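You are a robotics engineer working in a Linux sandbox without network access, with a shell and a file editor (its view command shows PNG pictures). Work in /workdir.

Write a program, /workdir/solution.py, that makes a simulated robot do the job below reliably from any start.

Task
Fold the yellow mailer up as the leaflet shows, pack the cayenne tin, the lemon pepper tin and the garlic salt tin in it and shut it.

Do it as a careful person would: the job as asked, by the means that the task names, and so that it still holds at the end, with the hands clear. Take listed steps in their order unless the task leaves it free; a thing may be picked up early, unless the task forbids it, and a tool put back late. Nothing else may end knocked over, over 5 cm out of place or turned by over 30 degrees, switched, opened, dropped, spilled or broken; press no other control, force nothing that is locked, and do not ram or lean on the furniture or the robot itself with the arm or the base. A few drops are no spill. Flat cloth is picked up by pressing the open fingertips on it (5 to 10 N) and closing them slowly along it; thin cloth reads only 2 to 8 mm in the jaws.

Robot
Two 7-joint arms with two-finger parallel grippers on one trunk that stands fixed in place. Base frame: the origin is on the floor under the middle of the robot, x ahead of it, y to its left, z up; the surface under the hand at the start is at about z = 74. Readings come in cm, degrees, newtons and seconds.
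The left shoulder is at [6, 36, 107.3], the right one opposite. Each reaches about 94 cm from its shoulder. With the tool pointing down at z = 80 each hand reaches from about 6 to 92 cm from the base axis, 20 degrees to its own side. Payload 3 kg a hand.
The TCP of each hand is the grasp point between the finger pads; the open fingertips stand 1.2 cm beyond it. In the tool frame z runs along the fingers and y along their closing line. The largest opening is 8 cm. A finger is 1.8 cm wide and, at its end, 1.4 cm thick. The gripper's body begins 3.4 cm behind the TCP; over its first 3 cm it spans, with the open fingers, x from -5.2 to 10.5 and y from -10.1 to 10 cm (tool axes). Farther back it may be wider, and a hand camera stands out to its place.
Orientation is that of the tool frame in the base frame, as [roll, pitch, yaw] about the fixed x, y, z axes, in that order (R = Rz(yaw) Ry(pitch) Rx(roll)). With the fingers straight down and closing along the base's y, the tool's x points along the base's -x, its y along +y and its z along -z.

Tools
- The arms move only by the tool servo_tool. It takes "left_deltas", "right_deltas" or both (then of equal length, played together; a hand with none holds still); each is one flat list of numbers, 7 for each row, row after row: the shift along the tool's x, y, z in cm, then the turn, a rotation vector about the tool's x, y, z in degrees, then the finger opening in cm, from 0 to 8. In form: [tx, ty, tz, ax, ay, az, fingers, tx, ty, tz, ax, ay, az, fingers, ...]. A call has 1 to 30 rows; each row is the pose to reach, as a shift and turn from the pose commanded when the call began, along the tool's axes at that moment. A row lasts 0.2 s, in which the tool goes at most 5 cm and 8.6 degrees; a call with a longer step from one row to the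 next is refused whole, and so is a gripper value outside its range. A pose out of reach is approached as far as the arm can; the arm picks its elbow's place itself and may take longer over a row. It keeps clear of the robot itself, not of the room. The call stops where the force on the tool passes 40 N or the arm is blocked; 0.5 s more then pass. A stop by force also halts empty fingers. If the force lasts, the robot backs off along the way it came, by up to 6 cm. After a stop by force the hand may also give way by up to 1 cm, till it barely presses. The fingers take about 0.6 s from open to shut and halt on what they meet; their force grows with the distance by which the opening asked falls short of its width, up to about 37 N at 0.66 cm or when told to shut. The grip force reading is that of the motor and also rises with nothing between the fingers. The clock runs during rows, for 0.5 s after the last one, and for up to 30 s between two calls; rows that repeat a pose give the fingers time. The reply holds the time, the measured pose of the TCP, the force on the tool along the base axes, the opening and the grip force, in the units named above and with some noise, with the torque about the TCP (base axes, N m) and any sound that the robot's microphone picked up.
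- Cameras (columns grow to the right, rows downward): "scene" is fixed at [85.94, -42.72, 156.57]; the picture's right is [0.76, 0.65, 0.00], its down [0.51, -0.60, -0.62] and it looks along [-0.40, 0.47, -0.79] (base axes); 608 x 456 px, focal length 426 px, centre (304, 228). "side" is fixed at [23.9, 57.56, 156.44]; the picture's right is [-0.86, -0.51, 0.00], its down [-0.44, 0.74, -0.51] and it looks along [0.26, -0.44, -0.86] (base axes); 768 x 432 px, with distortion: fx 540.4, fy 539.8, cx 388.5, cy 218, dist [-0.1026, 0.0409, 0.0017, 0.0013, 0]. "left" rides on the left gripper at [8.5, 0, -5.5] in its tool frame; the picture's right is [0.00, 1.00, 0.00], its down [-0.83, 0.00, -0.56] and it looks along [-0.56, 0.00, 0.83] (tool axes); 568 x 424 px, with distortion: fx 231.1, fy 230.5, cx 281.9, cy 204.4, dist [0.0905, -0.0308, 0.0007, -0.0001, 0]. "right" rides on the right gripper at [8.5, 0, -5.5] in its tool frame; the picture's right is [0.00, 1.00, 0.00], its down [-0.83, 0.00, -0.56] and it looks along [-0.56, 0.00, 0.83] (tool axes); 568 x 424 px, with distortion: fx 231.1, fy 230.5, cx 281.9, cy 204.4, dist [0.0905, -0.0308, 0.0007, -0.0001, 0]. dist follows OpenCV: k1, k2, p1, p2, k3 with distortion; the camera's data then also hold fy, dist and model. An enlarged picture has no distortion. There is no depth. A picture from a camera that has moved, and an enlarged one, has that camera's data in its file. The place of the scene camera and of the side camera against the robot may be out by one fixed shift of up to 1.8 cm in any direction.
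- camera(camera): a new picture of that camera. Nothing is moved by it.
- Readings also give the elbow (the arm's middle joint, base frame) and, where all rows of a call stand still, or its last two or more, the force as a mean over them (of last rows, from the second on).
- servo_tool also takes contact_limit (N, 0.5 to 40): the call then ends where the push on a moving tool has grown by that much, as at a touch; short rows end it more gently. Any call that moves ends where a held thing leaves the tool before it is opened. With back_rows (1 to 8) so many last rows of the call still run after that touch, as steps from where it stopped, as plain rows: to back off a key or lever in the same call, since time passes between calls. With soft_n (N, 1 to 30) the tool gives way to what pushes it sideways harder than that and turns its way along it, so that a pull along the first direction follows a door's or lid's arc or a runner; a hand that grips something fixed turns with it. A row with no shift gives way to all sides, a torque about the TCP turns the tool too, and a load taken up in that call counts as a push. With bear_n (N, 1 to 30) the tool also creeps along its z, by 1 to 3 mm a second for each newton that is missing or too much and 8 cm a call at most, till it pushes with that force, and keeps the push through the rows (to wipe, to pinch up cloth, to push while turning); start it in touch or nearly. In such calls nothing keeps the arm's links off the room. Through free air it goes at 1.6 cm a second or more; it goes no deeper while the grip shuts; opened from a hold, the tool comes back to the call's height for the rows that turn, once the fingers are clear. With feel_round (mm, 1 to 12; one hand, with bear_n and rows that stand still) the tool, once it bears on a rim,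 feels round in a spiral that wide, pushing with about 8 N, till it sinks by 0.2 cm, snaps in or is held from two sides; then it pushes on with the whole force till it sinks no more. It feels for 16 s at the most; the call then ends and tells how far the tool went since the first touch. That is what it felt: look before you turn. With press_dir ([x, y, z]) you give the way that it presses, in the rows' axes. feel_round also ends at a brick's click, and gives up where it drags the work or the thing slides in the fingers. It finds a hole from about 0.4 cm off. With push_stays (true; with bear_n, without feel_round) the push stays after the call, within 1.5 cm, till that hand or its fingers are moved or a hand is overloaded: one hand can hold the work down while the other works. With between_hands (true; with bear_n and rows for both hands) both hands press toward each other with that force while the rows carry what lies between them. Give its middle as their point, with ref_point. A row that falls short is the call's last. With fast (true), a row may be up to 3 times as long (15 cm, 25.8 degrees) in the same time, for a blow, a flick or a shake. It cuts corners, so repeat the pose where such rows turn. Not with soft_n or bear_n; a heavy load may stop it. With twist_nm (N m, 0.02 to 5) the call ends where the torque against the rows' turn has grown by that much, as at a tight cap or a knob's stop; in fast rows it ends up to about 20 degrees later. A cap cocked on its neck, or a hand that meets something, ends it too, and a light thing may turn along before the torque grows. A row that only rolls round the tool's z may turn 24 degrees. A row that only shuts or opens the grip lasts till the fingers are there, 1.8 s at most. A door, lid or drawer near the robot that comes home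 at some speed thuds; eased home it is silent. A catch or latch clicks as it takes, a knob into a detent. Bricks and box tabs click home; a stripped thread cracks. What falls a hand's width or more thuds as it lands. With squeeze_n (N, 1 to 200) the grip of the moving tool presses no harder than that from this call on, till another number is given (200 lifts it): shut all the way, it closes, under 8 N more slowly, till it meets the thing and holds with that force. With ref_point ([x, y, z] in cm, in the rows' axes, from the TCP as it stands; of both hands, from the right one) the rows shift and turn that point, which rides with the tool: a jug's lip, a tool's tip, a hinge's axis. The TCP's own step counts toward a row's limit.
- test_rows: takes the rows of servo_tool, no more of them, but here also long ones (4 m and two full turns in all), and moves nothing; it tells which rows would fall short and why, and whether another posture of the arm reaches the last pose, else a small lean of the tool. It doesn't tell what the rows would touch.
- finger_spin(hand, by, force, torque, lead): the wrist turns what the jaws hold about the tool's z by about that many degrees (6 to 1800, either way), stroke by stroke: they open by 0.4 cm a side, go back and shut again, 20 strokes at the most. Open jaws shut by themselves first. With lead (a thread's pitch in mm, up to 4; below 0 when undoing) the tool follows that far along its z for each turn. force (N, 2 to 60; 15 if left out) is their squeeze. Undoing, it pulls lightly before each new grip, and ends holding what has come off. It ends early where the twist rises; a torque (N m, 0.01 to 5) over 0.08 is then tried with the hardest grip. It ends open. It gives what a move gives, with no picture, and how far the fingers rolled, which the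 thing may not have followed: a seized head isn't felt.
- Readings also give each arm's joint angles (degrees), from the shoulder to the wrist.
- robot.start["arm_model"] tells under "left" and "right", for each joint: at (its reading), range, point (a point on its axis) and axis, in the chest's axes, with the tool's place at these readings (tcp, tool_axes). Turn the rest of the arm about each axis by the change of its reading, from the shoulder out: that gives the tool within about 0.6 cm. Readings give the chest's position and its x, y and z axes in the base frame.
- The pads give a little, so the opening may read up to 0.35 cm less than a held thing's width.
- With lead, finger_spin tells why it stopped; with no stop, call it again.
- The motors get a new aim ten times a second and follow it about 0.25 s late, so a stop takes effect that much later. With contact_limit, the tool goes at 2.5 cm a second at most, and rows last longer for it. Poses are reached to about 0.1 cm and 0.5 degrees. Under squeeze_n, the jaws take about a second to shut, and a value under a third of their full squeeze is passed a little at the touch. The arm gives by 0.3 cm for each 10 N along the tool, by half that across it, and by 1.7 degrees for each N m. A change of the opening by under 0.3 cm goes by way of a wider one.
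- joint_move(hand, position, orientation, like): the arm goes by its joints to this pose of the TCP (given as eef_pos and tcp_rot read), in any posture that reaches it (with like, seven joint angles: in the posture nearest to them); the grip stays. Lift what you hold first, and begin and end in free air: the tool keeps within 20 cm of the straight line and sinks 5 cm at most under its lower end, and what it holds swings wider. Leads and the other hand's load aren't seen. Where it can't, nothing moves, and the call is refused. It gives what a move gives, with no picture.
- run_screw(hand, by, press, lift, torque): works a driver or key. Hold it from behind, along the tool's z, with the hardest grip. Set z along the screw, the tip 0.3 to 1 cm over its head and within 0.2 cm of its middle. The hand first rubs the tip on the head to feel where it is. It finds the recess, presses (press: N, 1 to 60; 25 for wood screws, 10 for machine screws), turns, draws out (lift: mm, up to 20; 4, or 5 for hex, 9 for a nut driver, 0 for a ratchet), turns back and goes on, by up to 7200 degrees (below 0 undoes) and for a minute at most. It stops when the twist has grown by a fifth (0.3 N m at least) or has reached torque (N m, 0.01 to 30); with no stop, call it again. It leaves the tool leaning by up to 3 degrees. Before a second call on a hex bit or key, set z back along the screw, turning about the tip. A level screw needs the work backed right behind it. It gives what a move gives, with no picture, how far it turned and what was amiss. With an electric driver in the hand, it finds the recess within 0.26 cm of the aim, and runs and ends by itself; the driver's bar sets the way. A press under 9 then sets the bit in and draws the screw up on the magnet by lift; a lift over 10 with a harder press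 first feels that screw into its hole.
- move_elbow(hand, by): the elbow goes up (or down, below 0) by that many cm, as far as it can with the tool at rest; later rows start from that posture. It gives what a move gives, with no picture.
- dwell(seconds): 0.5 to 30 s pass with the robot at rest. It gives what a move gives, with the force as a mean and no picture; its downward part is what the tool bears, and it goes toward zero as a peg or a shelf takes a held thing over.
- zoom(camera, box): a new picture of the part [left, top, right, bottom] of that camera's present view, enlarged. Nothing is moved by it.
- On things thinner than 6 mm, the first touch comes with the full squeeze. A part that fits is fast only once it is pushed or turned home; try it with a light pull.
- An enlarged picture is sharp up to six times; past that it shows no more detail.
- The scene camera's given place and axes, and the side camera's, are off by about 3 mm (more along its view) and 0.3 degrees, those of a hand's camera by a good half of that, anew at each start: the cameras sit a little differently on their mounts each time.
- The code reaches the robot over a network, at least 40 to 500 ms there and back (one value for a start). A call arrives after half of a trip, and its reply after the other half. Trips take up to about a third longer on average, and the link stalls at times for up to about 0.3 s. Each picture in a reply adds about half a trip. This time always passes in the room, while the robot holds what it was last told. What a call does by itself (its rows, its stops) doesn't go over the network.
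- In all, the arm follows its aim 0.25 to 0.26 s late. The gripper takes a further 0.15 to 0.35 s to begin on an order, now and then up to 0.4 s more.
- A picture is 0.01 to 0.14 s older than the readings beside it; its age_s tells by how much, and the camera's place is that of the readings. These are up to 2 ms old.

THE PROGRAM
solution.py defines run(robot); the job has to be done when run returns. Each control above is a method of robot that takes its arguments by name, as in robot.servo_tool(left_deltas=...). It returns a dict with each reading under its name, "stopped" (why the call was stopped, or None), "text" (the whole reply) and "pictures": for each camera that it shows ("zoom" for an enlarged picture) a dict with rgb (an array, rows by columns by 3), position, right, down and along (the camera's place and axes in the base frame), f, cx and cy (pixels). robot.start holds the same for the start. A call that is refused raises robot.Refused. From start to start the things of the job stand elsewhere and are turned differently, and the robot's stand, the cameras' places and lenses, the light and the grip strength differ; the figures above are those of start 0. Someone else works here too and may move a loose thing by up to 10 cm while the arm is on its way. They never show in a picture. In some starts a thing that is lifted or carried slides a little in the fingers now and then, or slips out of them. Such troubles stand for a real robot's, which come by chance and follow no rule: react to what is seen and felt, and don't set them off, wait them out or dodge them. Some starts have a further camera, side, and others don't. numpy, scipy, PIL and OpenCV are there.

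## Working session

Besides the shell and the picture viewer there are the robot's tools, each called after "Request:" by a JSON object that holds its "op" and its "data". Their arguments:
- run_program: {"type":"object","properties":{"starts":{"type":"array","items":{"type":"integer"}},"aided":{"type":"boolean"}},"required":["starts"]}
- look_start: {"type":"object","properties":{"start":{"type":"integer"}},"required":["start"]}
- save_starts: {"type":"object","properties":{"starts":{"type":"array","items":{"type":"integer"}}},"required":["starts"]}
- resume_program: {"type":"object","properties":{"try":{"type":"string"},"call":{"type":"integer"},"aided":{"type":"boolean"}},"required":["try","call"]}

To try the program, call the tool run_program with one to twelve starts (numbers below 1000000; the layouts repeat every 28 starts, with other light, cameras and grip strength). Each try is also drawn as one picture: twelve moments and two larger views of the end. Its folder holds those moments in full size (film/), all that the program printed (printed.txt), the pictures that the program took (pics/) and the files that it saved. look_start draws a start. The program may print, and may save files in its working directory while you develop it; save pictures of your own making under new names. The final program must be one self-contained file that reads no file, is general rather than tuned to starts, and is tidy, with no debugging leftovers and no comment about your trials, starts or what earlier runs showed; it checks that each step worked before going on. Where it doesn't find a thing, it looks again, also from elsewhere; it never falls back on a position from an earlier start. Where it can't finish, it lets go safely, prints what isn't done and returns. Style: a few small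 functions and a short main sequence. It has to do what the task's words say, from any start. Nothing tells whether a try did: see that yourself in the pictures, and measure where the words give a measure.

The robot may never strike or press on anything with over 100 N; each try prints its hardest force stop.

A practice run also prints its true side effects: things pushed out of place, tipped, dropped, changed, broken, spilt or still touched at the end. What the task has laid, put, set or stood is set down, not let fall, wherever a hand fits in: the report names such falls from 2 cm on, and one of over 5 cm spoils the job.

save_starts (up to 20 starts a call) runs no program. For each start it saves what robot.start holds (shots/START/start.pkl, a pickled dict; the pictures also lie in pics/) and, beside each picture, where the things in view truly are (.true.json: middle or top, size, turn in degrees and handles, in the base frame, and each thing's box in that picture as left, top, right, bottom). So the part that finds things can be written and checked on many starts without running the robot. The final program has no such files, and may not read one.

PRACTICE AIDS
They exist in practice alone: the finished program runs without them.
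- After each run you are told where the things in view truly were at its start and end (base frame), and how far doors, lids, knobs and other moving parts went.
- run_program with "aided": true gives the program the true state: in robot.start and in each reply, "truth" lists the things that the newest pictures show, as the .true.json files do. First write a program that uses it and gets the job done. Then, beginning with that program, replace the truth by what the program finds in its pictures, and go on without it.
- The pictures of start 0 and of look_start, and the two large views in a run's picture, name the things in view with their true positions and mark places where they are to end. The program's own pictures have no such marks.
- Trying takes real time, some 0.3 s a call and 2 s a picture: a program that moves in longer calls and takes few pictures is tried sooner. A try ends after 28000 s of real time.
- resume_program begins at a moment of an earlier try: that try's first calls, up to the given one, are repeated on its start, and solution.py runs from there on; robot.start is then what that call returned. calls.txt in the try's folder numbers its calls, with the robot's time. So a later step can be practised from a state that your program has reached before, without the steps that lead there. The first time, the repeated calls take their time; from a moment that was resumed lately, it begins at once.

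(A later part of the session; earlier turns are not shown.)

Request:
{"op": "run_program", "data": {"starts": [36,28,40,41,47,50,53,55], "aided": true}}

```text
start 36: the program ran to its end; ended at 649 s after 315 calls; force stops 3, the hardest at 40 N; side effects: none; picture: runs/093_start36/film.png
truly, at the start (base frame, cm): yellow mailer middle [47.9, 16.0, 74.2], turned -79.0 degrees; cayenne tin middle [47.6, -27.7, 75.6], turned 11.0 degrees; yellow mailer inside top [48.3, 16.1, 74.3], turned -79.0 degrees; lemon pepper tin middle [46.5, -19.2, 75.7], turned 6.0 degrees; garlic salt tin middle [45.3, -10.8, 75.7], turned 12.0 degrees; small teal board middle [46.5, -19.2, 74.4], turned 8.0 degrees; yellow mailer lid middle [63.7, 19.1, 74.2], turned to -0.0 degrees (shut 90.0, open 0.0); yellow mailer left lid wing middle [61.6, 29.7, 74.2], turned to 0.0 degrees (shut 90.0, open 0.0); yellow mailer tuck flap middle [71.1, 20.5, 74.2], turned to 0.0 degrees (shut 90.0, open 0.0); yellow mailer back wall middle [55.9, 17.6, 74.2], turned to -0.0 degrees (shut 90.0, open 0.0); yellow mailer left back ear middle [53.5, 29.1, 74.2], turned to 0.0 degrees (shut 90.0, open 0.0); yellow mailer right inner wall middle [51.6, -2.9, 74.1], turned to -0.0 degrees (shut 90.0, open 0.0); yellow mailer leaflet middle [89.5, 22.3, 87.3], turned -81.0 degrees; yellow mailer right lid wing middle [65.8, 8.4, 74.2], turned to 0.0 degrees (shut 90.0, open 0.0); yellow mailer right back ear middle [58.0, 6.0, 74.2], turned to -0.0 degrees (shut 90.0, open 0.0); yellow mailer right wall top middle [51.0, 0.2, 74.2], turned to -0.0 degrees (shut 90.0, open 0.0)
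truly, at the end (base frame, cm): yellow mailer middle [49.9, 22.5, 74.1], turned -89.0 degrees; cayenne tin middle [50.4, 17.3, 75.1], turned 1.0 degrees; yellow mailer inside top [50.3, 22.5, 74.3], turned -89.0 degrees; lemon pepper tin middle [50.0, 27.8, 75.1], turned 1.0 degrees; garlic salt tin middle [50.2, 22.5, 75.1], turned 1.0 degrees; yellow mailer left wall top middle [49.7, 32.0, 80.1], turned to 85.7 degrees (shut 90.0, open 0.0); yellow mailer right wall top middle [50.1, 13.0, 80.1], turned to 87.6 degrees (shut 90.0, open 0.0); yellow mailer left front ear middle [46.4, 31.9, 77.2], turned to 89.4 degrees (shut 90.0, open 0.0); yellow mailer left outer wall middle [49.7, 32.4, 77.1], turned to 89.5 degrees (shut 90.0, open 0.0); yellow mailer right front ear middle [46.9, 12.9, 77.2], turned to 89.4 degrees (shut 90.0, open 0.0); yellow mailer right outer wall middle [50.1, 12.7, 77.1], turned to 89.5 degrees (shut 90.0, open 0.0); yellow mailer left inner wall middle [49.7, 31.6, 77.2], turned to 93.6 degrees (shut 90.0, open 0.0); yellow mailer left lid wing middle [49.8, 30.9, 77.8], turned to 98.7 degrees (shut 90.0, open 0.0); yellow mailer right inner wall middle [50.1, 13.4, 77.2], turned to 91.7 degrees (shut 90.0, open 0.0); yellow mailer right lid wing middle [50.2, 14.1, 77.8], turned to 98.0 degrees (shut 90.0, open 0.0); yellow mailer right back ear middle [53.0, 13.1, 76.9], turned to 89.4 degrees (shut 90.0, open 0.0)
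truly, parts that move: yellow mailer lid turns from 90 (shut) to 0 (open) degrees: -0 at the start, -62.1 to 90.5 on the way, 90.4 at the end; yellow mailer left lid wing turns from 90 (shut) to 0 (open) degrees: 0 at the start, -1.5 to 172 on the way, 98.7 at the end; yellow mailer tuck flap turns from 90 (shut) to 0 (open) degrees: 0 at the start, -0.6 to 114.1 on the way, 88.8 at the end; yellow mailer back wall turns from 90 (shut) to 0 (open) degrees: -0 at the start, -0 to 144.8 on the way, 91.3 at the end; yellow mailer left back ear turns from 90 (shut) to 0 (open) degrees: 0 at the start, -23.2 to 142 on the way, 89.5 at the end; yellow mailer right inner wall turns from 90 (shut) to 0 (open) degrees: -0 at the start, -0 to 110.3 on the way, 91.7 at the end; yellow mailer right lid wing turns from 90 (shut) to 0 (open) degrees: 0 at the start, 0 to 172 on the way, 98 at the end; yellow mailer right back ear turns from 90 (shut) to 0 (open) degrees: -0 at the start, -23.2 to 144.5 on the way, 89.4 at the end
DONE 647.5
elbow (-37.6, 'watch_box') raised 8

start 28: the program ran to its end; ended at 691 s after 308 calls; force stops 0; side effects: fry mailer lid is still touched; fry mailer flap is still touched; fry mailer right side is still touched; fry mailer right roll is still touched; picture: runs/093_start28/film.png
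truly, at the start (base frame, cm): yellow mailer middle [40.9, 18.7, 74.1], turned -118.0 degrees; cayenne tin middle [62.7, -19.7, 75.6], turned 156.0 degrees; yellow mailer inside top [41.3, 18.5, 74.3], turned -118.0 degrees; lemon pepper tin middle [58.8, -27.3, 75.6], turned 151.0 degrees; garlic salt tin middle [54.9, -34.8, 75.6], turned 157.0 degrees; yellow mailer left back ear middle [53.4, 25.4, 74.1], turned to 0.0 degrees (shut 90.0, open 0.0); yellow mailer left lid wing middle [60.2, 20.9, 74.1], turned to 0.0 degrees (shut 90.0, open 0.0); yellow mailer back wall middle [48.1, 15.0, 74.1], turned to -0.0 degrees (shut 90.0, open 0.0); yellow mailer left outer wall middle [46.9, 30.1, 74.1], turned to -0.0 degrees (shut 90.0, open 0.0); yellow mailer lid middle [55.1, 11.3, 74.1], turned to -0.0 degrees (shut 90.0, open 0.0); yellow mailer left wall top middle [48.4, 33.0, 74.1], turned to -0.0 degrees (shut 90.0, open 0.0); yellow mailer left inner wall middle [49.9, 35.8, 74.1], turned to -0.0 degrees (shut 90.0, open 0.0); small teal board middle [58.8, -27.3, 74.4], turned 153.0 degrees; yellow mailer leaflet middle [79.9, 16.9, 87.3], turned -103.0 degrees; yellow mailer tuck flap middle [61.8, 7.7, 74.1], turned to -0.0 degrees (shut 90.0, open 0.0); yellow mailer left front ear middle [39.3, 32.8, 74.1], turned to -0.0 degrees (shut 90.0, open 0.0)
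truly, at the end (base frame, cm): yellow mailer middle [49.4, 21.8, 74.1], turned -89.0 degrees; cayenne tin middle [49.7, 16.6, 75.1], turned -179.0 degrees; yellow mailer inside top [49.8, 21.8, 74.3], turned -89.0 degrees; lemon pepper tin middle [49.6, 26.7, 75.1], turned -180.0 degrees; garlic salt tin middle [49.9, 21.8, 75.9], turned -180.0 degrees; yellow mailer right wall top middle [49.5, 12.3, 80.1], turned to 87.5 degrees (shut 90.0, open 0.0); yellow mailer right lid wing middle [49.4, 13.5, 82.0], turned to 99.7 degrees (shut 90.0, open 0.0); yellow mailer tuck flap middle [44.7, 21.7, 86.2], turned to 59.3 degrees (shut 90.0, open 0.0); yellow mailer right outer wall middle [49.5, 12.0, 77.1], turned to 89.7 degrees (shut 90.0, open 0.0); yellow mailer right inner wall middle [49.5, 12.7, 77.2], turned to 91.8 degrees (shut 90.0, open 0.0); yellow mailer right front ear middle [46.3, 12.3, 77.2], turned to 89.8 degrees (shut 90.0, open 0.0); yellow mailer lid middle [50.8, 21.8, 83.5], turned to 45.3 degrees (shut 90.0, open 0.0); yellow mailer right back ear middle [52.4, 12.4, 76.9], turned to 89.5 degrees (shut 90.0, open 0.0); yellow mailer front wall middle [43.9, 21.7, 77.1], turned to 83.3 degrees (shut 90.0, open 0.0); yellow mailer left lid wing middle [49.2, 30.2, 82.0], turned to 98.1 degrees (shut 90.0, open 0.0); yellow mailer back wall middle [54.5, 21.9, 77.1], turned to 91.3 degrees (shut 90.0, open 0.0)
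truly, parts that move: yellow mailer left back ear turns from 90 (shut) to 0 (open) degrees: 0 at the start, -22.8 to 140.2 on the way, 89.4 at the end; yellow mailer left lid wing turns from 90 (shut) to 0 (open) degrees: 0 at the start, -0.1 to 172 on the way, 98.1 at the end; yellow mailer back wall turns from 90 (shut) to 0 (open) degrees: -0 at the start, -0 to 144.6 on the way, 91.3 at the end; yellow mailer left outer wall turns from 90 (shut) to 0 (open) degrees: -0 at the start, -0 to 90.4 on the way, 89.5 at the end; yellow mailer lid turns from 90 (shut) to 0 (open) degrees: -0 at the start, -62.3 to 45.9 on the way, 45.3 at the end; yellow mailer left wall top turns from 90 (shut) to 0 (open) degrees: -0 at the start, -0.1 to 90.6 on the way, 86.9 at the end; yellow mailer left inner wall turns from 90 (shut) to 0 (open) degrees: -0 at the start, -0 to 109.6 on the way, 92.4 at the end; yellow mailer tuck flap turns from 90 (shut) to 0 (open) degrees: -0 at the start, -1 to 92.5 on the way, 59.3 at the end
HALT 306 a move was stopped: stopped in row 2 (right hand): the arm was blocked (hand on something outside); the commanded pose is now the measured one
elbow (-37.6, 'watch_box') raised 9

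start 40: the program ran to its end; ended at 314 s after 159 calls; force stops 1, the hardest at 46 N; side effects: fry mailer front is still touched; fry mailer left front ear is still touched; picture: runs/093_start40/film.png
truly, at the start (base frame, cm): yellow mailer middle [50.3, 18.9, 74.1], turned -89.0 degrees; cayenne tin middle [80.7, -22.1, 75.6], turned 90.0 degrees; yellow mailer inside top [50.7, 18.9, 74.3], turned -89.0 degrees; lemon pepper tin middle [72.2, -21.7, 75.6], turned 85.0 degrees; garlic salt tin middle [63.7, -21.2, 75.6], turned 91.0 degrees; yellow mailer front wall middle [42.3, 18.7, 74.1], turned to 0.0 degrees (shut 90.0, open 0.0); yellow mailer left outer wall middle [50.1, 31.7, 74.1], turned to -0.0 degrees (shut 90.0, open 0.0); yellow mailer left front ear middle [42.2, 30.5, 74.1], turned to -0.0 degrees (shut 90.0, open 0.0); yellow mailer back wall middle [58.5, 19.0, 74.1], turned to -0.0 degrees (shut 90.0, open 0.0); yellow mailer left wall top middle [50.1, 35.0, 74.1], turned to -0.0 degrees (shut 90.0, open 0.0); yellow mailer left back ear middle [58.1, 30.8, 74.1], turned to 0.0 degrees (shut 90.0, open 0.0); yellow mailer right front ear middle [42.6, 7.0, 74.1], turned to -0.0 degrees (shut 90.0, open 0.0); yellow mailer right outer wall middle [50.6, 6.1, 74.1], turned to -0.0 degrees (shut 90.0, open 0.0); yellow mailer left inner wall middle [50.0, 38.2, 74.1], turned to -0.0 degrees (shut 90.0, open 0.0); yellow mailer right back ear middle [58.5, 7.3, 74.1], turned to 0.0 degrees (shut 90.0, open 0.0); yellow mailer lid middle [66.4, 19.2, 74.1], turned to -0.0 degrees (shut 90.0, open 0.0)
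truly, at the end (base frame, cm): yellow mailer middle [50.3, 23.8, 74.1], turned -91.0 degrees; cayenne tin middle [80.7, -22.1, 75.6], turned 90.0 degrees; yellow mailer inside top [50.7, 23.8, 74.3], turned -91.0 degrees; lemon pepper tin middle [72.2, -21.7, 75.6], turned 85.0 degrees; garlic salt tin middle [63.7, -21.2, 75.6], turned 91.0 degrees; yellow mailer left front ear middle [47.5, 33.9, 76.9], turned to 76.7 degrees (shut 90.0, open 0.0); yellow mailer right front ear middle [45.0, 12.2, 77.0], turned to 0.1 degrees (shut 90.0, open 0.0); yellow mailer left back ear middle [54.0, 33.9, 77.3], turned to 74.4 degrees (shut 90.0, open 0.0); yellow mailer front wall middle [45.2, 23.9, 77.1], turned to 90.9 degrees (shut 90.0, open 0.0); yellow mailer left outer wall middle [50.4, 36.6, 74.2], turned to 0.2 degrees (shut 90.0, open 0.0); yellow mailer right outer wall middle [50.1, 11.0, 74.2], turned to 0.6 degrees (shut 90.0, open 0.0); yellow mailer left wall top middle [50.5, 39.9, 74.3], turned to 21.4 degrees (shut 90.0, open 0.0); yellow mailer left lid wing middle [60.1, 34.6, 83.7], turned to -1.4 degrees (shut 90.0, open 0.0); yellow mailer back wall middle [56.0, 23.8, 77.1], turned to 78.0 degrees (shut 90.0, open 0.0); yellow mailer right wall top middle [50.1, 7.8, 74.2], turned to 1.2 degrees (shut 90.0, open 0.0); yellow mailer left inner wall middle [50.5, 42.9, 75.5], turned to -0.5 degrees (shut 90.0, open 0.0)
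truly, parts that move: yellow mailer front wall turns from 90 (shut) to 0 (open) degrees: 0 at the start, 0 to 97 on the way, 90.9 at the end; yellow mailer left outer wall turns from 90 (shut) to 0 (open) degrees: -0 at the start, -0.3 to 14.6 on the way, 0.2 at the end; yellow mailer left front ear turns from 90 (shut) to 0 (open) degrees: -0 at the start, -0 to 122.8 on the way, 76.7 at the end; yellow mailer back wall turns from 90 (shut) to 0 (open) degrees: -0 at the start, -0 to 144.2 on the way, 78 at the end; yellow mailer left wall top turns from 90 (shut) to 0 (open) degrees: -0 at the start, -0.1 to 31.7 on the way, 21.4 at the end; yellow mailer left back ear turns from 90 (shut) to 0 (open) degrees: 0 at the start, -21.7 to 143 on the way, 74.4 at the end; yellow mailer right front ear turns from 90 (shut) to 0 (open) degrees: -0 at the start, -0 to 0.5 on the way, 0.1 at the end; yellow mailer right outer wall turns from 90 (shut) to 0 (open) degrees: -0 at the start, -0 to 3 on the way, 0.6 at the end
HALT 157 a move was stopped: stopped in row 6 (left hand): the force on the tool passed its limit at 46 N (the readings are from after the stop); the commanded pose is now the measured one
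elbow (-39.37, 'overlook') raised 7

start 41: the program ran to its end; ended at 628 s after 326 calls; force stops 1, the hardest at 40 N; side effects: none; picture: runs/093_start41/film.png
truly, at the start (base frame, cm): yellow mailer middle [61.4, 17.6, 74.1], turned 72.0 degrees; cayenne tin middle [48.3, -11.9, 75.6], turned -169.0 degrees; yellow mailer inside top [61.0, 17.7, 74.3], turned 72.0 degrees; lemon pepper tin middle [49.6, -20.3, 75.6], turned -174.0 degrees; garlic salt tin middle [50.8, -28.7, 75.6], turned -168.0 degrees; yellow mailer back wall middle [53.7, 20.1, 74.1], turned to -0.0 degrees (shut 90.0, open 0.0); small teal board middle [49.6, -20.3, 74.4], turned -172.0 degrees; yellow mailer left back ear middle [50.2, 8.9, 74.1], turned to 0.0 degrees (shut 90.0, open 0.0); yellow mailer front wall middle [69.1, 15.1, 74.1], turned to 0.0 degrees (shut 90.0, open 0.0); yellow mailer left outer wall middle [57.4, 5.4, 74.1], turned to -0.0 degrees (shut 90.0, open 0.0); yellow mailer lid middle [46.1, 22.5, 74.1], turned to -0.0 degrees (shut 90.0, open 0.0); yellow mailer right back ear middle [57.4, 31.2, 74.1], turned to 0.0 degrees (shut 90.0, open 0.0); yellow mailer right outer wall middle [65.3, 29.8, 74.1], turned to -0.0 degrees (shut 90.0, open 0.0); yellow mailer left wall top middle [56.4, 2.3, 74.1], turned to -0.0 degrees (shut 90.0, open 0.0); yellow mailer left front ear middle [65.3, 4.0, 74.1], turned to -0.0 degrees (shut 90.0, open 0.0); yellow mailer left lid wing middle [42.8, 12.2, 74.1], turned to 0.0 degrees (shut 90.0, open 0.0)
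truly, at the end (base frame, cm): yellow mailer middle [50.1, 22.5, 74.1], turned -90.0 degrees; cayenne tin middle [50.5, 17.2, 75.1], turned 180.0 degrees; yellow mailer inside top [50.5, 22.5, 74.3], turned -90.0 degrees; lemon pepper tin middle [50.5, 27.7, 75.1], turned 180.0 degrees; garlic salt tin middle [50.3, 22.3, 75.1], turned -179.0 degrees; yellow mailer left wall top middle [50.0, 32.0, 80.1], turned to 84.4 degrees (shut 90.0, open 0.0); yellow mailer right wall top middle [50.2, 12.9, 80.1], turned to 87.1 degrees (shut 90.0, open 0.0); yellow mailer left front ear middle [46.8, 31.9, 77.2], turned to 89.4 degrees (shut 90.0, open 0.0); yellow mailer right front ear middle [46.9, 12.9, 77.2], turned to 89.4 degrees (shut 90.0, open 0.0); yellow mailer left outer wall middle [50.0, 32.3, 77.1], turned to 89.5 degrees (shut 90.0, open 0.0); yellow mailer right outer wall middle [50.2, 12.6, 77.1], turned to 89.5 degrees (shut 90.0, open 0.0); yellow mailer left inner wall middle [50.0, 31.6, 77.2], turned to 94.9 degrees (shut 90.0, open 0.0); yellow mailer right inner wall middle [50.2, 13.3, 77.2], turned to 92.2 degrees (shut 90.0, open 0.0); yellow mailer left lid wing middle [50.1, 30.8, 77.7], turned to 98.9 degrees (shut 90.0, open 0.0); yellow mailer right lid wing middle [50.3, 14.0, 77.7], turned to 97.3 degrees (shut 90.0, open 0.0); yellow mailer left back ear middle [52.8, 32.0, 76.9], turned to 89.5 degrees (shut 90.0, open 0.0)
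truly, parts that move: yellow mailer back wall turns from 90 (shut) to 0 (open) degrees: -0 at the start, -0 to 144.2 on the way, 91.3 at the end; yellow mailer left back ear turns from 90 (shut) to 0 (open) degrees: 0 at the start, -21.8 to 145.1 on the way, 89.5 at the end; yellow mailer front wall turns from 90 (shut) to 0 (open) degrees: 0 at the start, 0 to 96.9 on the way, 83.3 at the end; yellow mailer left outer wall turns from 90 (shut) to 0 (open) degrees: -0 at the start, -0 to 90.4 on the way, 89.5 at the end; yellow mailer lid turns from 90 (shut) to 0 (open) degrees: -0 at the start, -62.3 to 91.4 on the way, 91.3 at the end; yellow mailer right back ear turns from 90 (shut) to 0 (open) degrees: 0 at the start, -21.8 to 144.5 on the way, 89.4 at the end; yellow mailer right outer wall turns from 90 (shut) to 0 (open) degrees: -0 at the start, -0 to 90.4 on the way, 89.5 at the end; yellow mailer left wall top turns from 90 (shut) to 0 (open) degrees: -0 at the start, -0 to 87.9 on the way, 84.4 at the end
DONE 626.9
elbow (-38.87, 'overlook') raised 7

start 47: the program ran to its end; ended at 421 s after 172 calls; force stops 0; side effects: fry mailer front is still touched; picture: runs/093_start47/film.png
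truly, at the start (base frame, cm): yellow mailer middle [36.8, 10.3, 74.1], turned -103.0 degrees; cayenne tin middle [70.5, -13.0, 75.6], turned 100.0 degrees; yellow mailer inside top [37.2, 10.2, 74.3], turned -103.0 degrees; lemon pepper tin middle [62.1, -14.0, 75.6], turned 95.0 degrees; garlic salt tin middle [53.6, -15.0, 75.6], turned 101.0 degrees; yellow mailer leaflet middle [77.4, 22.7, 87.3], turned -101.0 degrees; yellow mailer left lid wing middle [54.9, 17.3, 74.1], turned to 0.0 degrees (shut 90.0, open 0.0); yellow mailer left back ear middle [47.2, 20.0, 74.1], turned to 0.0 degrees (shut 90.0, open 0.0); yellow mailer lid middle [52.5, 6.7, 74.1], turned to -0.0 degrees (shut 90.0, open 0.0); yellow mailer tuck flap middle [59.9, 5.1, 74.1], turned to -0.0 degrees (shut 90.0, open 0.0); yellow mailer left wall top middle [40.4, 26.0, 74.1], turned to -0.0 degrees (shut 90.0, open 0.0); yellow mailer left inner wall middle [41.1, 29.1, 74.1], turned to -0.0 degrees (shut 90.0, open 0.0); yellow mailer left outer wall middle [39.7, 22.8, 74.1], turned to -0.0 degrees (shut 90.0, open 0.0); yellow mailer back wall middle [44.8, 8.5, 74.1], turned to -0.0 degrees (shut 90.0, open 0.0); small teal board middle [62.1, -14.0, 74.4], turned 97.0 degrees; yellow mailer right lid wing middle [50.1, -3.9, 74.1], turned to 0.0 degrees (shut 90.0, open 0.0)
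truly, at the end (base frame, cm): yellow mailer middle [45.5, 29.0, 74.2], turned -90.0 degrees; cayenne tin middle [70.5, -13.0, 75.6], turned 100.0 degrees; yellow mailer inside top [45.9, 29.0, 74.3], turned -90.0 degrees; lemon pepper tin middle [62.1, -14.0, 75.6], turned 95.0 degrees; garlic salt tin middle [53.6, -15.0, 75.6], turned 101.0 degrees; yellow mailer right front ear middle [42.4, 18.7, 77.0], turned to 70.2 degrees (shut 90.0, open 0.0); yellow mailer right outer wall middle [45.5, 16.2, 74.4], turned to 3.9 degrees (shut 90.0, open 0.0); yellow mailer left front ear middle [42.6, 38.5, 77.0], turned to 89.4 degrees (shut 90.0, open 0.0); yellow mailer right back ear middle [48.8, 18.8, 77.3], turned to 71.8 degrees (shut 90.0, open 0.0); yellow mailer left inner wall middle [45.5, 38.1, 77.2], turned to 91.2 degrees (shut 90.0, open 0.0); yellow mailer left wall top middle [45.5, 38.5, 80.1], turned to 88.1 degrees (shut 90.0, open 0.0); yellow mailer left outer wall middle [45.5, 38.8, 77.1], turned to 89.5 degrees (shut 90.0, open 0.0); yellow mailer right wall top middle [45.5, 12.9, 74.7], turned to 13.4 degrees (shut 90.0, open 0.0); yellow mailer front wall middle [40.3, 29.0, 77.1], turned to 89.8 degrees (shut 90.0, open 0.0); yellow mailer left back ear middle [48.7, 38.5, 77.2], turned to 89.4 degrees (shut 90.0, open 0.0); yellow mailer right inner wall middle [45.5, 9.9, 75.7], turned to -1.1 degrees (shut 90.0, open 0.0)
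truly, parts that move: yellow mailer left lid wing turns from 90 (shut) to 0 (open) degrees: 0 at the start, -0.9 to 0.1 on the way, -0.7 at the end; yellow mailer left back ear turns from 90 (shut) to 0 (open) degrees: 0 at the start, -22.5 to 142.6 on the way, 89.4 at the end; yellow mailer lid turns from 90 (shut) to 0 (open) degrees: -0 at the start, -57.4 to 43.8 on the way, -29.5 at the end; yellow mailer tuck flap turns from 90 (shut) to 0 (open) degrees: -0 at the start, -1 to 7.7 on the way, -1 at the end; yellow mailer left wall top turns from 90 (shut) to 0 (open) degrees: -0 at the start, -0 to 92.1 on the way, 88.1 at the end; yellow mailer left inner wall turns from 90 (shut) to 0 (open) degrees: -0 at the start, -0 to 110 on the way, 91.2 at the end; yellow mailer left outer wall turns from 90 (shut) to 0 (open) degrees: -0 at the start, -0 to 90.4 on the way, 89.5 at the end; yellow mailer back wall turns from 90 (shut) to 0 (open) degrees: -0 at the start, -0 to 144.5 on the way, 83.4 at the end
HALT 170 the right inner wall did not latch
elbow (-35.55, 'overlook') raised 4

start 50: the program ran to its end; ended at 828 s after 362 calls; force stops 0; side effects: none; picture: runs/093_start50/film.png
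truly, at the start (base frame, cm): yellow mailer middle [45.4, 24.1, 74.1], turned -136.0 degrees; cayenne tin middle [53.7, -16.4, 75.6], turned -90.0 degrees; yellow mailer inside top [45.6, 23.8, 74.3], turned -136.0 degrees; lemon pepper tin middle [62.2, -16.9, 75.6], turned -95.0 degrees; garlic salt tin middle [70.7, -17.3, 75.6], turned -89.0 degrees; yellow mailer left outer wall middle [54.6, 33.0, 74.1], turned to -0.0 degrees (shut 90.0, open 0.0); yellow mailer left wall top middle [56.9, 35.3, 74.1], turned to -0.0 degrees (shut 90.0, open 0.0); yellow mailer left back ear middle [59.3, 26.6, 74.1], turned to 0.0 degrees (shut 90.0, open 0.0); yellow mailer left front ear middle [48.3, 38.0, 74.1], turned to -0.0 degrees (shut 90.0, open 0.0); yellow mailer left inner wall middle [59.2, 37.5, 74.1], turned to -0.0 degrees (shut 90.0, open 0.0); yellow mailer back wall middle [51.0, 18.3, 74.1], turned to -0.0 degrees (shut 90.0, open 0.0); yellow mailer front wall middle [39.7, 29.9, 74.1], turned to 0.0 degrees (shut 90.0, open 0.0); yellow mailer left lid wing middle [64.3, 20.1, 74.1], turned to 0.0 degrees (shut 90.0, open 0.0); yellow mailer lid middle [56.5, 12.6, 74.1], turned to -0.0 degrees (shut 90.0, open 0.0); yellow mailer right outer wall middle [36.2, 15.2, 74.1], turned to -0.0 degrees (shut 90.0, open 0.0); yellow mailer right back ear middle [42.5, 10.2, 74.1], turned to 0.0 degrees (shut 90.0, open 0.0)
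truly, at the end (base frame, cm): yellow mailer middle [50.2, 22.7, 74.1], turned -89.0 degrees; cayenne tin middle [50.9, 17.5, 75.1], turned -178.0 degrees; yellow mailer inside top [50.6, 22.7, 74.3], turned -89.0 degrees; lemon pepper tin middle [50.4, 27.9, 75.1], turned -178.0 degrees; garlic salt tin middle [50.7, 22.9, 75.1], turned -179.0 degrees; yellow mailer right wall top middle [50.4, 13.2, 80.1], turned to 86.8 degrees (shut 90.0, open 0.0); yellow mailer left wall top middle [50.0, 32.3, 80.1], turned to 85.2 degrees (shut 90.0, open 0.0); yellow mailer left front ear middle [46.7, 32.2, 77.2], turned to 89.4 degrees (shut 90.0, open 0.0); yellow mailer right front ear middle [47.1, 13.1, 77.2], turned to 89.4 degrees (shut 90.0, open 0.0); yellow mailer right outer wall middle [50.4, 12.9, 77.1], turned to 89.5 degrees (shut 90.0, open 0.0); yellow mailer left outer wall middle [50.0, 32.6, 77.1], turned to 89.5 degrees (shut 90.0, open 0.0); yellow mailer right inner wall middle [50.4, 13.6, 77.2], turned to 92.5 degrees (shut 90.0, open 0.0); yellow mailer left inner wall middle [50.0, 31.9, 77.2], turned to 94.1 degrees (shut 90.0, open 0.0); yellow mailer right lid wing middle [50.5, 14.4, 77.7], turned to 99.3 degrees (shut 90.0, open 0.0); yellow mailer left lid wing middle [50.1, 31.0, 77.7], turned to 100.2 degrees (shut 90.0, open 0.0); yellow mailer right back ear middle [53.2, 13.3, 76.9], turned to 89.4 degrees (shut 90.0, open 0.0)
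truly, parts that move: yellow mailer left outer wall turns from 90 (shut) to 0 (open) degrees: -0 at the start, -0 to 90.4 on the way, 89.5 at the end; yellow mailer left wall top turns from 90 (shut) to 0 (open) degrees: -0 at the start, -0 to 88.9 on the way, 85.2 at the end; yellow mailer left back ear turns from 90 (shut) to 0 (open) degrees: 0 at the start, -18.8 to 144.2 on the way, 89.5 at the end; yellow mailer left front ear turns from 90 (shut) to 0 (open) degrees: -0 at the start, -0 to 149 on the way, 89.4 at the end; yellow mailer left inner wall turns from 90 (shut) to 0 (open) degrees: -0 at the start, -0 to 110.9 on the way, 94.1 at the end; yellow mailer back wall turns from 90 (shut) to 0 (open) degrees: -0 at the start, -0 to 143.2 on the way, 91.3 at the end; yellow mailer front wall turns from 90 (shut) to 0 (open) degrees: 0 at the start, 0 to 97.4 on the way, 83.2 at the end; yellow mailer left lid wing turns from 90 (shut) to 0 (open) degrees: 0 at the start, -0.5 to 172 on the way, 100.2 at the end
DONE 824.9
elbow (-37.42, 'watch_box') raised 7

start 53: the program ran to its end; ended at 795 s after 391 calls; force stops 3, the hardest at 40 N; side effects: none; picture: runs/093_start53/film.png
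truly, at the start (base frame, cm): yellow mailer middle [46.4, 14.6, 74.1], turned 26.0 degrees; cayenne tin middle [61.2, -24.6, 75.6], turned 12.0 degrees; yellow mailer inside top [46.2, 15.0, 74.3], turned 26.0 degrees; lemon pepper tin middle [59.9, -16.2, 75.6], turned 7.0 degrees; garlic salt tin middle [58.6, -7.8, 75.6], turned 13.0 degrees; yellow mailer right outer wall middle [57.9, 20.2, 74.1], turned to -0.0 degrees (shut 90.0, open 0.0); yellow mailer right wall top middle [60.8, 21.6, 74.1], turned to -0.0 degrees (shut 90.0, open 0.0); yellow mailer right back ear middle [53.5, 26.9, 74.1], turned to 0.0 degrees (shut 90.0, open 0.0); yellow mailer right front ear middle [60.4, 12.6, 74.1], turned to -0.0 degrees (shut 90.0, open 0.0); yellow mailer right inner wall middle [63.7, 23.0, 74.1], turned to -0.0 degrees (shut 90.0, open 0.0); yellow mailer back wall middle [42.8, 21.9, 74.1], turned to -0.0 degrees (shut 90.0, open 0.0); yellow mailer front wall middle [49.9, 7.3, 74.1], turned to 0.0 degrees (shut 90.0, open 0.0); small teal board middle [59.9, -16.2, 74.4], turned 9.0 degrees; yellow mailer leaflet middle [79.1, 22.8, 87.3], turned -93.0 degrees; yellow mailer right lid wing middle [49.1, 33.8, 74.1], turned to 0.0 degrees (shut 90.0, open 0.0); yellow mailer lid middle [39.4, 29.0, 74.1], turned to -0.0 degrees (shut 90.0, open 0.0)
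truly, at the end (base frame, cm): yellow mailer middle [49.6, 22.3, 74.1], turned -88.0 degrees; cayenne tin middle [50.2, 16.9, 75.1], turned 3.0 degrees; lemon pepper tin middle [49.9, 27.5, 75.1], turned 4.0 degrees; garlic salt tin middle [50.1, 22.2, 75.1], turned 3.0 degrees; yellow mailer right wall top middle [50.0, 12.8, 80.1], turned to 85.7 degrees (shut 90.0, open 0.0); yellow mailer left wall top middle [49.2, 31.8, 80.1], turned to 82.3 degrees (shut 90.0, open 0.0); yellow mailer left front ear middle [45.9, 31.6, 77.2], turned to 89.4 degrees (shut 90.0, open 0.0); yellow mailer left lid wing middle [49.0, 30.7, 78.8], turned to 97.3 degrees (shut 90.0, open 0.0); yellow mailer right lid wing middle [49.7, 13.9, 78.8], turned to 99.3 degrees (shut 90.0, open 0.0); yellow mailer right front ear middle [46.8, 12.6, 77.2], turned to 89.6 degrees (shut 90.0, open 0.0); yellow mailer left outer wall middle [49.2, 32.1, 77.1], turned to 89.6 degrees (shut 90.0, open 0.0); yellow mailer right outer wall middle [50.0, 12.4, 77.1], turned to 89.5 degrees (shut 90.0, open 0.0); yellow mailer left inner wall middle [49.2, 31.4, 77.3], turned to 96.9 degrees (shut 90.0, open 0.0); yellow mailer right inner wall middle [50.0, 13.1, 77.2], turned to 93.6 degrees (shut 90.0, open 0.0); yellow mailer right back ear middle [52.9, 12.9, 76.9], turned to 89.4 degrees (shut 90.0, open 0.0); yellow mailer left back ear middle [52.0, 31.9, 76.9], turned to 89.5 degrees (shut 90.0, open 0.0)
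truly, parts that move: yellow mailer right outer wall turns from 90 (shut) to 0 (open) degrees: -0 at the start, -0 to 90.5 on the way, 89.5 at the end; yellow mailer right wall top turns from 90 (shut) to 0 (open) degrees: -0 at the start, -0 to 91.4 on the way, 85.7 at the end; yellow mailer right back ear turns from 90 (shut) to 0 (open) degrees: 0 at the start, -15.9 to 142.6 on the way, 89.4 at the end; yellow mailer right front ear turns from 90 (shut) to 0 (open) degrees: -0 at the start, -0 to 144.5 on the way, 89.6 at the end; yellow mailer right inner wall turns from 90 (shut) to 0 (open) degrees: -0 at the start, -0 to 108.8 on the way, 93.6 at the end; yellow mailer back wall turns from 90 (shut) to 0 (open) degrees: -0 at the start, -0 to 142.2 on the way, 91.3 at the end; yellow mailer front wall turns from 90 (shut) to 0 (open) degrees: 0 at the start, 0 to 95.6 on the way, 82.9 at the end; yellow mailer right lid wing turns from 90 (shut) to 0 (open) degrees: 0 at the start, 0 to 172 on the way, 99.3 at the end
HALT 389 the lid would not stay shut
elbow (-38.28, 'overlook') raised 7

start 55: the program ran to its end; ended at 423 s after 181 calls; force stops 1, the hardest at 40 N; side effects: fry mailer front is still touched; picture: runs/093_start55/film.png
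truly, at the start (base frame, cm): yellow mailer middle [50.4, 28.4, 74.1], turned -40.0 degrees; cayenne tin middle [67.2, -27.3, 75.6], turned 14.0 degrees; yellow mailer inside top [50.6, 28.7, 74.3], turned -40.0 degrees; lemon pepper tin middle [65.5, -19.0, 75.6], turned 9.0 degrees; garlic salt tin middle [63.8, -10.7, 75.6], turned 15.0 degrees; yellow mailer back wall middle [55.6, 34.6, 74.1], turned to -0.0 degrees (shut 90.0, open 0.0); yellow mailer left back ear middle [46.6, 42.1, 74.1], turned to 0.0 degrees (shut 90.0, open 0.0); yellow mailer left outer wall middle [40.6, 36.7, 74.1], turned to -0.0 degrees (shut 90.0, open 0.0); yellow mailer lid middle [60.8, 40.6, 74.1], turned to -0.0 degrees (shut 90.0, open 0.0); yellow mailer front wall middle [45.2, 22.2, 74.1], turned to 0.0 degrees (shut 90.0, open 0.0); yellow mailer right back ear middle [64.5, 26.9, 74.1], turned to 0.0 degrees (shut 90.0, open 0.0); yellow mailer left wall top middle [38.1, 38.8, 74.1], turned to -0.0 degrees (shut 90.0, open 0.0); yellow mailer left lid wing middle [52.5, 47.7, 74.1], turned to 0.0 degrees (shut 90.0, open 0.0); yellow mailer right outer wall middle [60.1, 20.1, 74.1], turned to -0.0 degrees (shut 90.0, open 0.0); yellow mailer left front ear middle [36.3, 29.9, 74.1], turned to -0.0 degrees (shut 90.0, open 0.0); yellow mailer right lid wing middle [69.0, 33.6, 74.1], turned to 0.0 degrees (shut 90.0, open 0.0)
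truly, at the end (base frame, cm): yellow mailer middle [49.7, 28.9, 74.2], turned -90.0 degrees; cayenne tin middle [67.2, -27.3, 75.6], turned 14.0 degrees; yellow mailer inside top [50.1, 28.9, 74.4], turned -90.0 degrees; lemon pepper tin middle [65.5, -19.0, 75.6], turned 9.0 degrees; garlic salt tin middle [63.8, -10.7, 75.6], turned 15.0 degrees; yellow mailer right front ear middle [46.5, 18.6, 77.2], turned to 66.5 degrees (shut 90.0, open 0.0); yellow mailer right outer wall middle [49.6, 16.1, 74.4], turned to 0.1 degrees (shut 90.0, open 0.0); yellow mailer left front ear middle [46.8, 38.5, 77.0], turned to 89.4 degrees (shut 90.0, open 0.0); yellow mailer right back ear middle [53.0, 18.7, 77.4], turned to 71.9 degrees (shut 90.0, open 0.0); yellow mailer left inner wall middle [49.7, 38.1, 77.2], turned to 93.6 degrees (shut 90.0, open 0.0); yellow mailer left wall top middle [49.7, 38.5, 80.1], turned to 85.6 degrees (shut 90.0, open 0.0); yellow mailer right wall top middle [49.5, 12.8, 74.5], turned to 17.1 degrees (shut 90.0, open 0.0); yellow mailer left outer wall middle [49.7, 38.8, 77.1], turned to 89.5 degrees (shut 90.0, open 0.0); yellow mailer front wall middle [44.5, 29.0, 77.2], turned to 89.8 degrees (shut 90.0, open 0.0); yellow mailer right inner wall middle [49.5, 9.8, 75.5], turned to -0.6 degrees (shut 90.0, open 0.0); yellow mailer left back ear middle [53.0, 38.4, 77.2], turned to 89.4 degrees (shut 90.0, open 0.0)
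truly, parts that move: yellow mailer back wall turns from 90 (shut) to 0 (open) degrees: -0 at the start, -0 to 143.2 on the way, 83.1 at the end; yellow mailer left back ear turns from 90 (shut) to 0 (open) degrees: 0 at the start, -19 to 144.5 on the way, 89.4 at the end; yellow mailer left outer wall turns from 90 (shut) to 0 (open) degrees: -0 at the start, -0 to 90.5 on the way, 89.5 at the end; yellow mailer lid turns from 90 (shut) to 0 (open) degrees: -0 at the start, -55.6 to 29.3 on the way, -27.6 at the end; yellow mailer front wall turns from 90 (shut) to 0 (open) degrees: 0 at the start, 0 to 97.1 on the way, 89.8 at the end; yellow mailer right back ear turns from 90 (shut) to 0 (open) degrees: 0 at the start, -19 to 137 on the way, 71.9 at the end; yellow mailer left wall top turns from 90 (shut) to 0 (open) degrees: -0 at the start, -0 to 87.8 on the way, 85.6 at the end; yellow mailer left lid wing turns from 90 (shut) to 0 (open) degrees: 0 at the start, -1.5 to 0.1 on the way, -1.3 at the end
HALT 179 the right inner wall did not latch
elbow (-37.89, 'overlook') raised 6
```

```bash
cd /workdir; ls; wc -l src/*.py dev.py; cat mk.sh; cat full.txt; ls runs | tail -20
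```

```text
__pycache__
c.py
clear.py
dev.py
ed.py
fitgap.py
fk.py
full.txt
gapdata.pkl
geo.py
job.tmp
last.sh
lay.py
lib0.py
lib0_old.py
mk.sh
mont.py
ortho.py
pics
runs
shots
solution.py
src
start0
summ.py
sv.py
tab.py
tplan.py
tt.py
tv.py
tv2.py
   95 src/1_base.py
  218 src/2_arm.py
  167 src/3_see.py
  130 src/4_flat.py
  357 src/5_fold.py
  176 src/6_pack.py
   30 src/7_main.py
  113 dev.py
 1286 total
#!/bin/bash
# mk.sh [dev] : src/*.py (+ dev tail + stdin) -> solution.py
cd /workdir; cat src/[0-9]*.py > solution.py
[ "$1" = dev ] && cat dev.py - >> solution.py
python3 -m py_compile solution.py
def job(rig):
    site=mksite(rig); fold_mailer(rig,site)
    print('FIX',rig.left.fix.tolist(),rig.right.fix.tolist())
    for t in TINS: pack_tin(rig,site,*t)
    shut_lid(rig); snap(rig); say('DONE',rig.reply['time'])
def run(robot): dev_run(robot,job)
089_start40
089_start41
089_start47
089_start48
089_start50
090_start28
090_start36
090_start40
090_start41
090_start50
091_start40
092_start40
093_start28
093_start36
093_start40
093_start41
093_start47
093_start50
093_start53
093_start55
```

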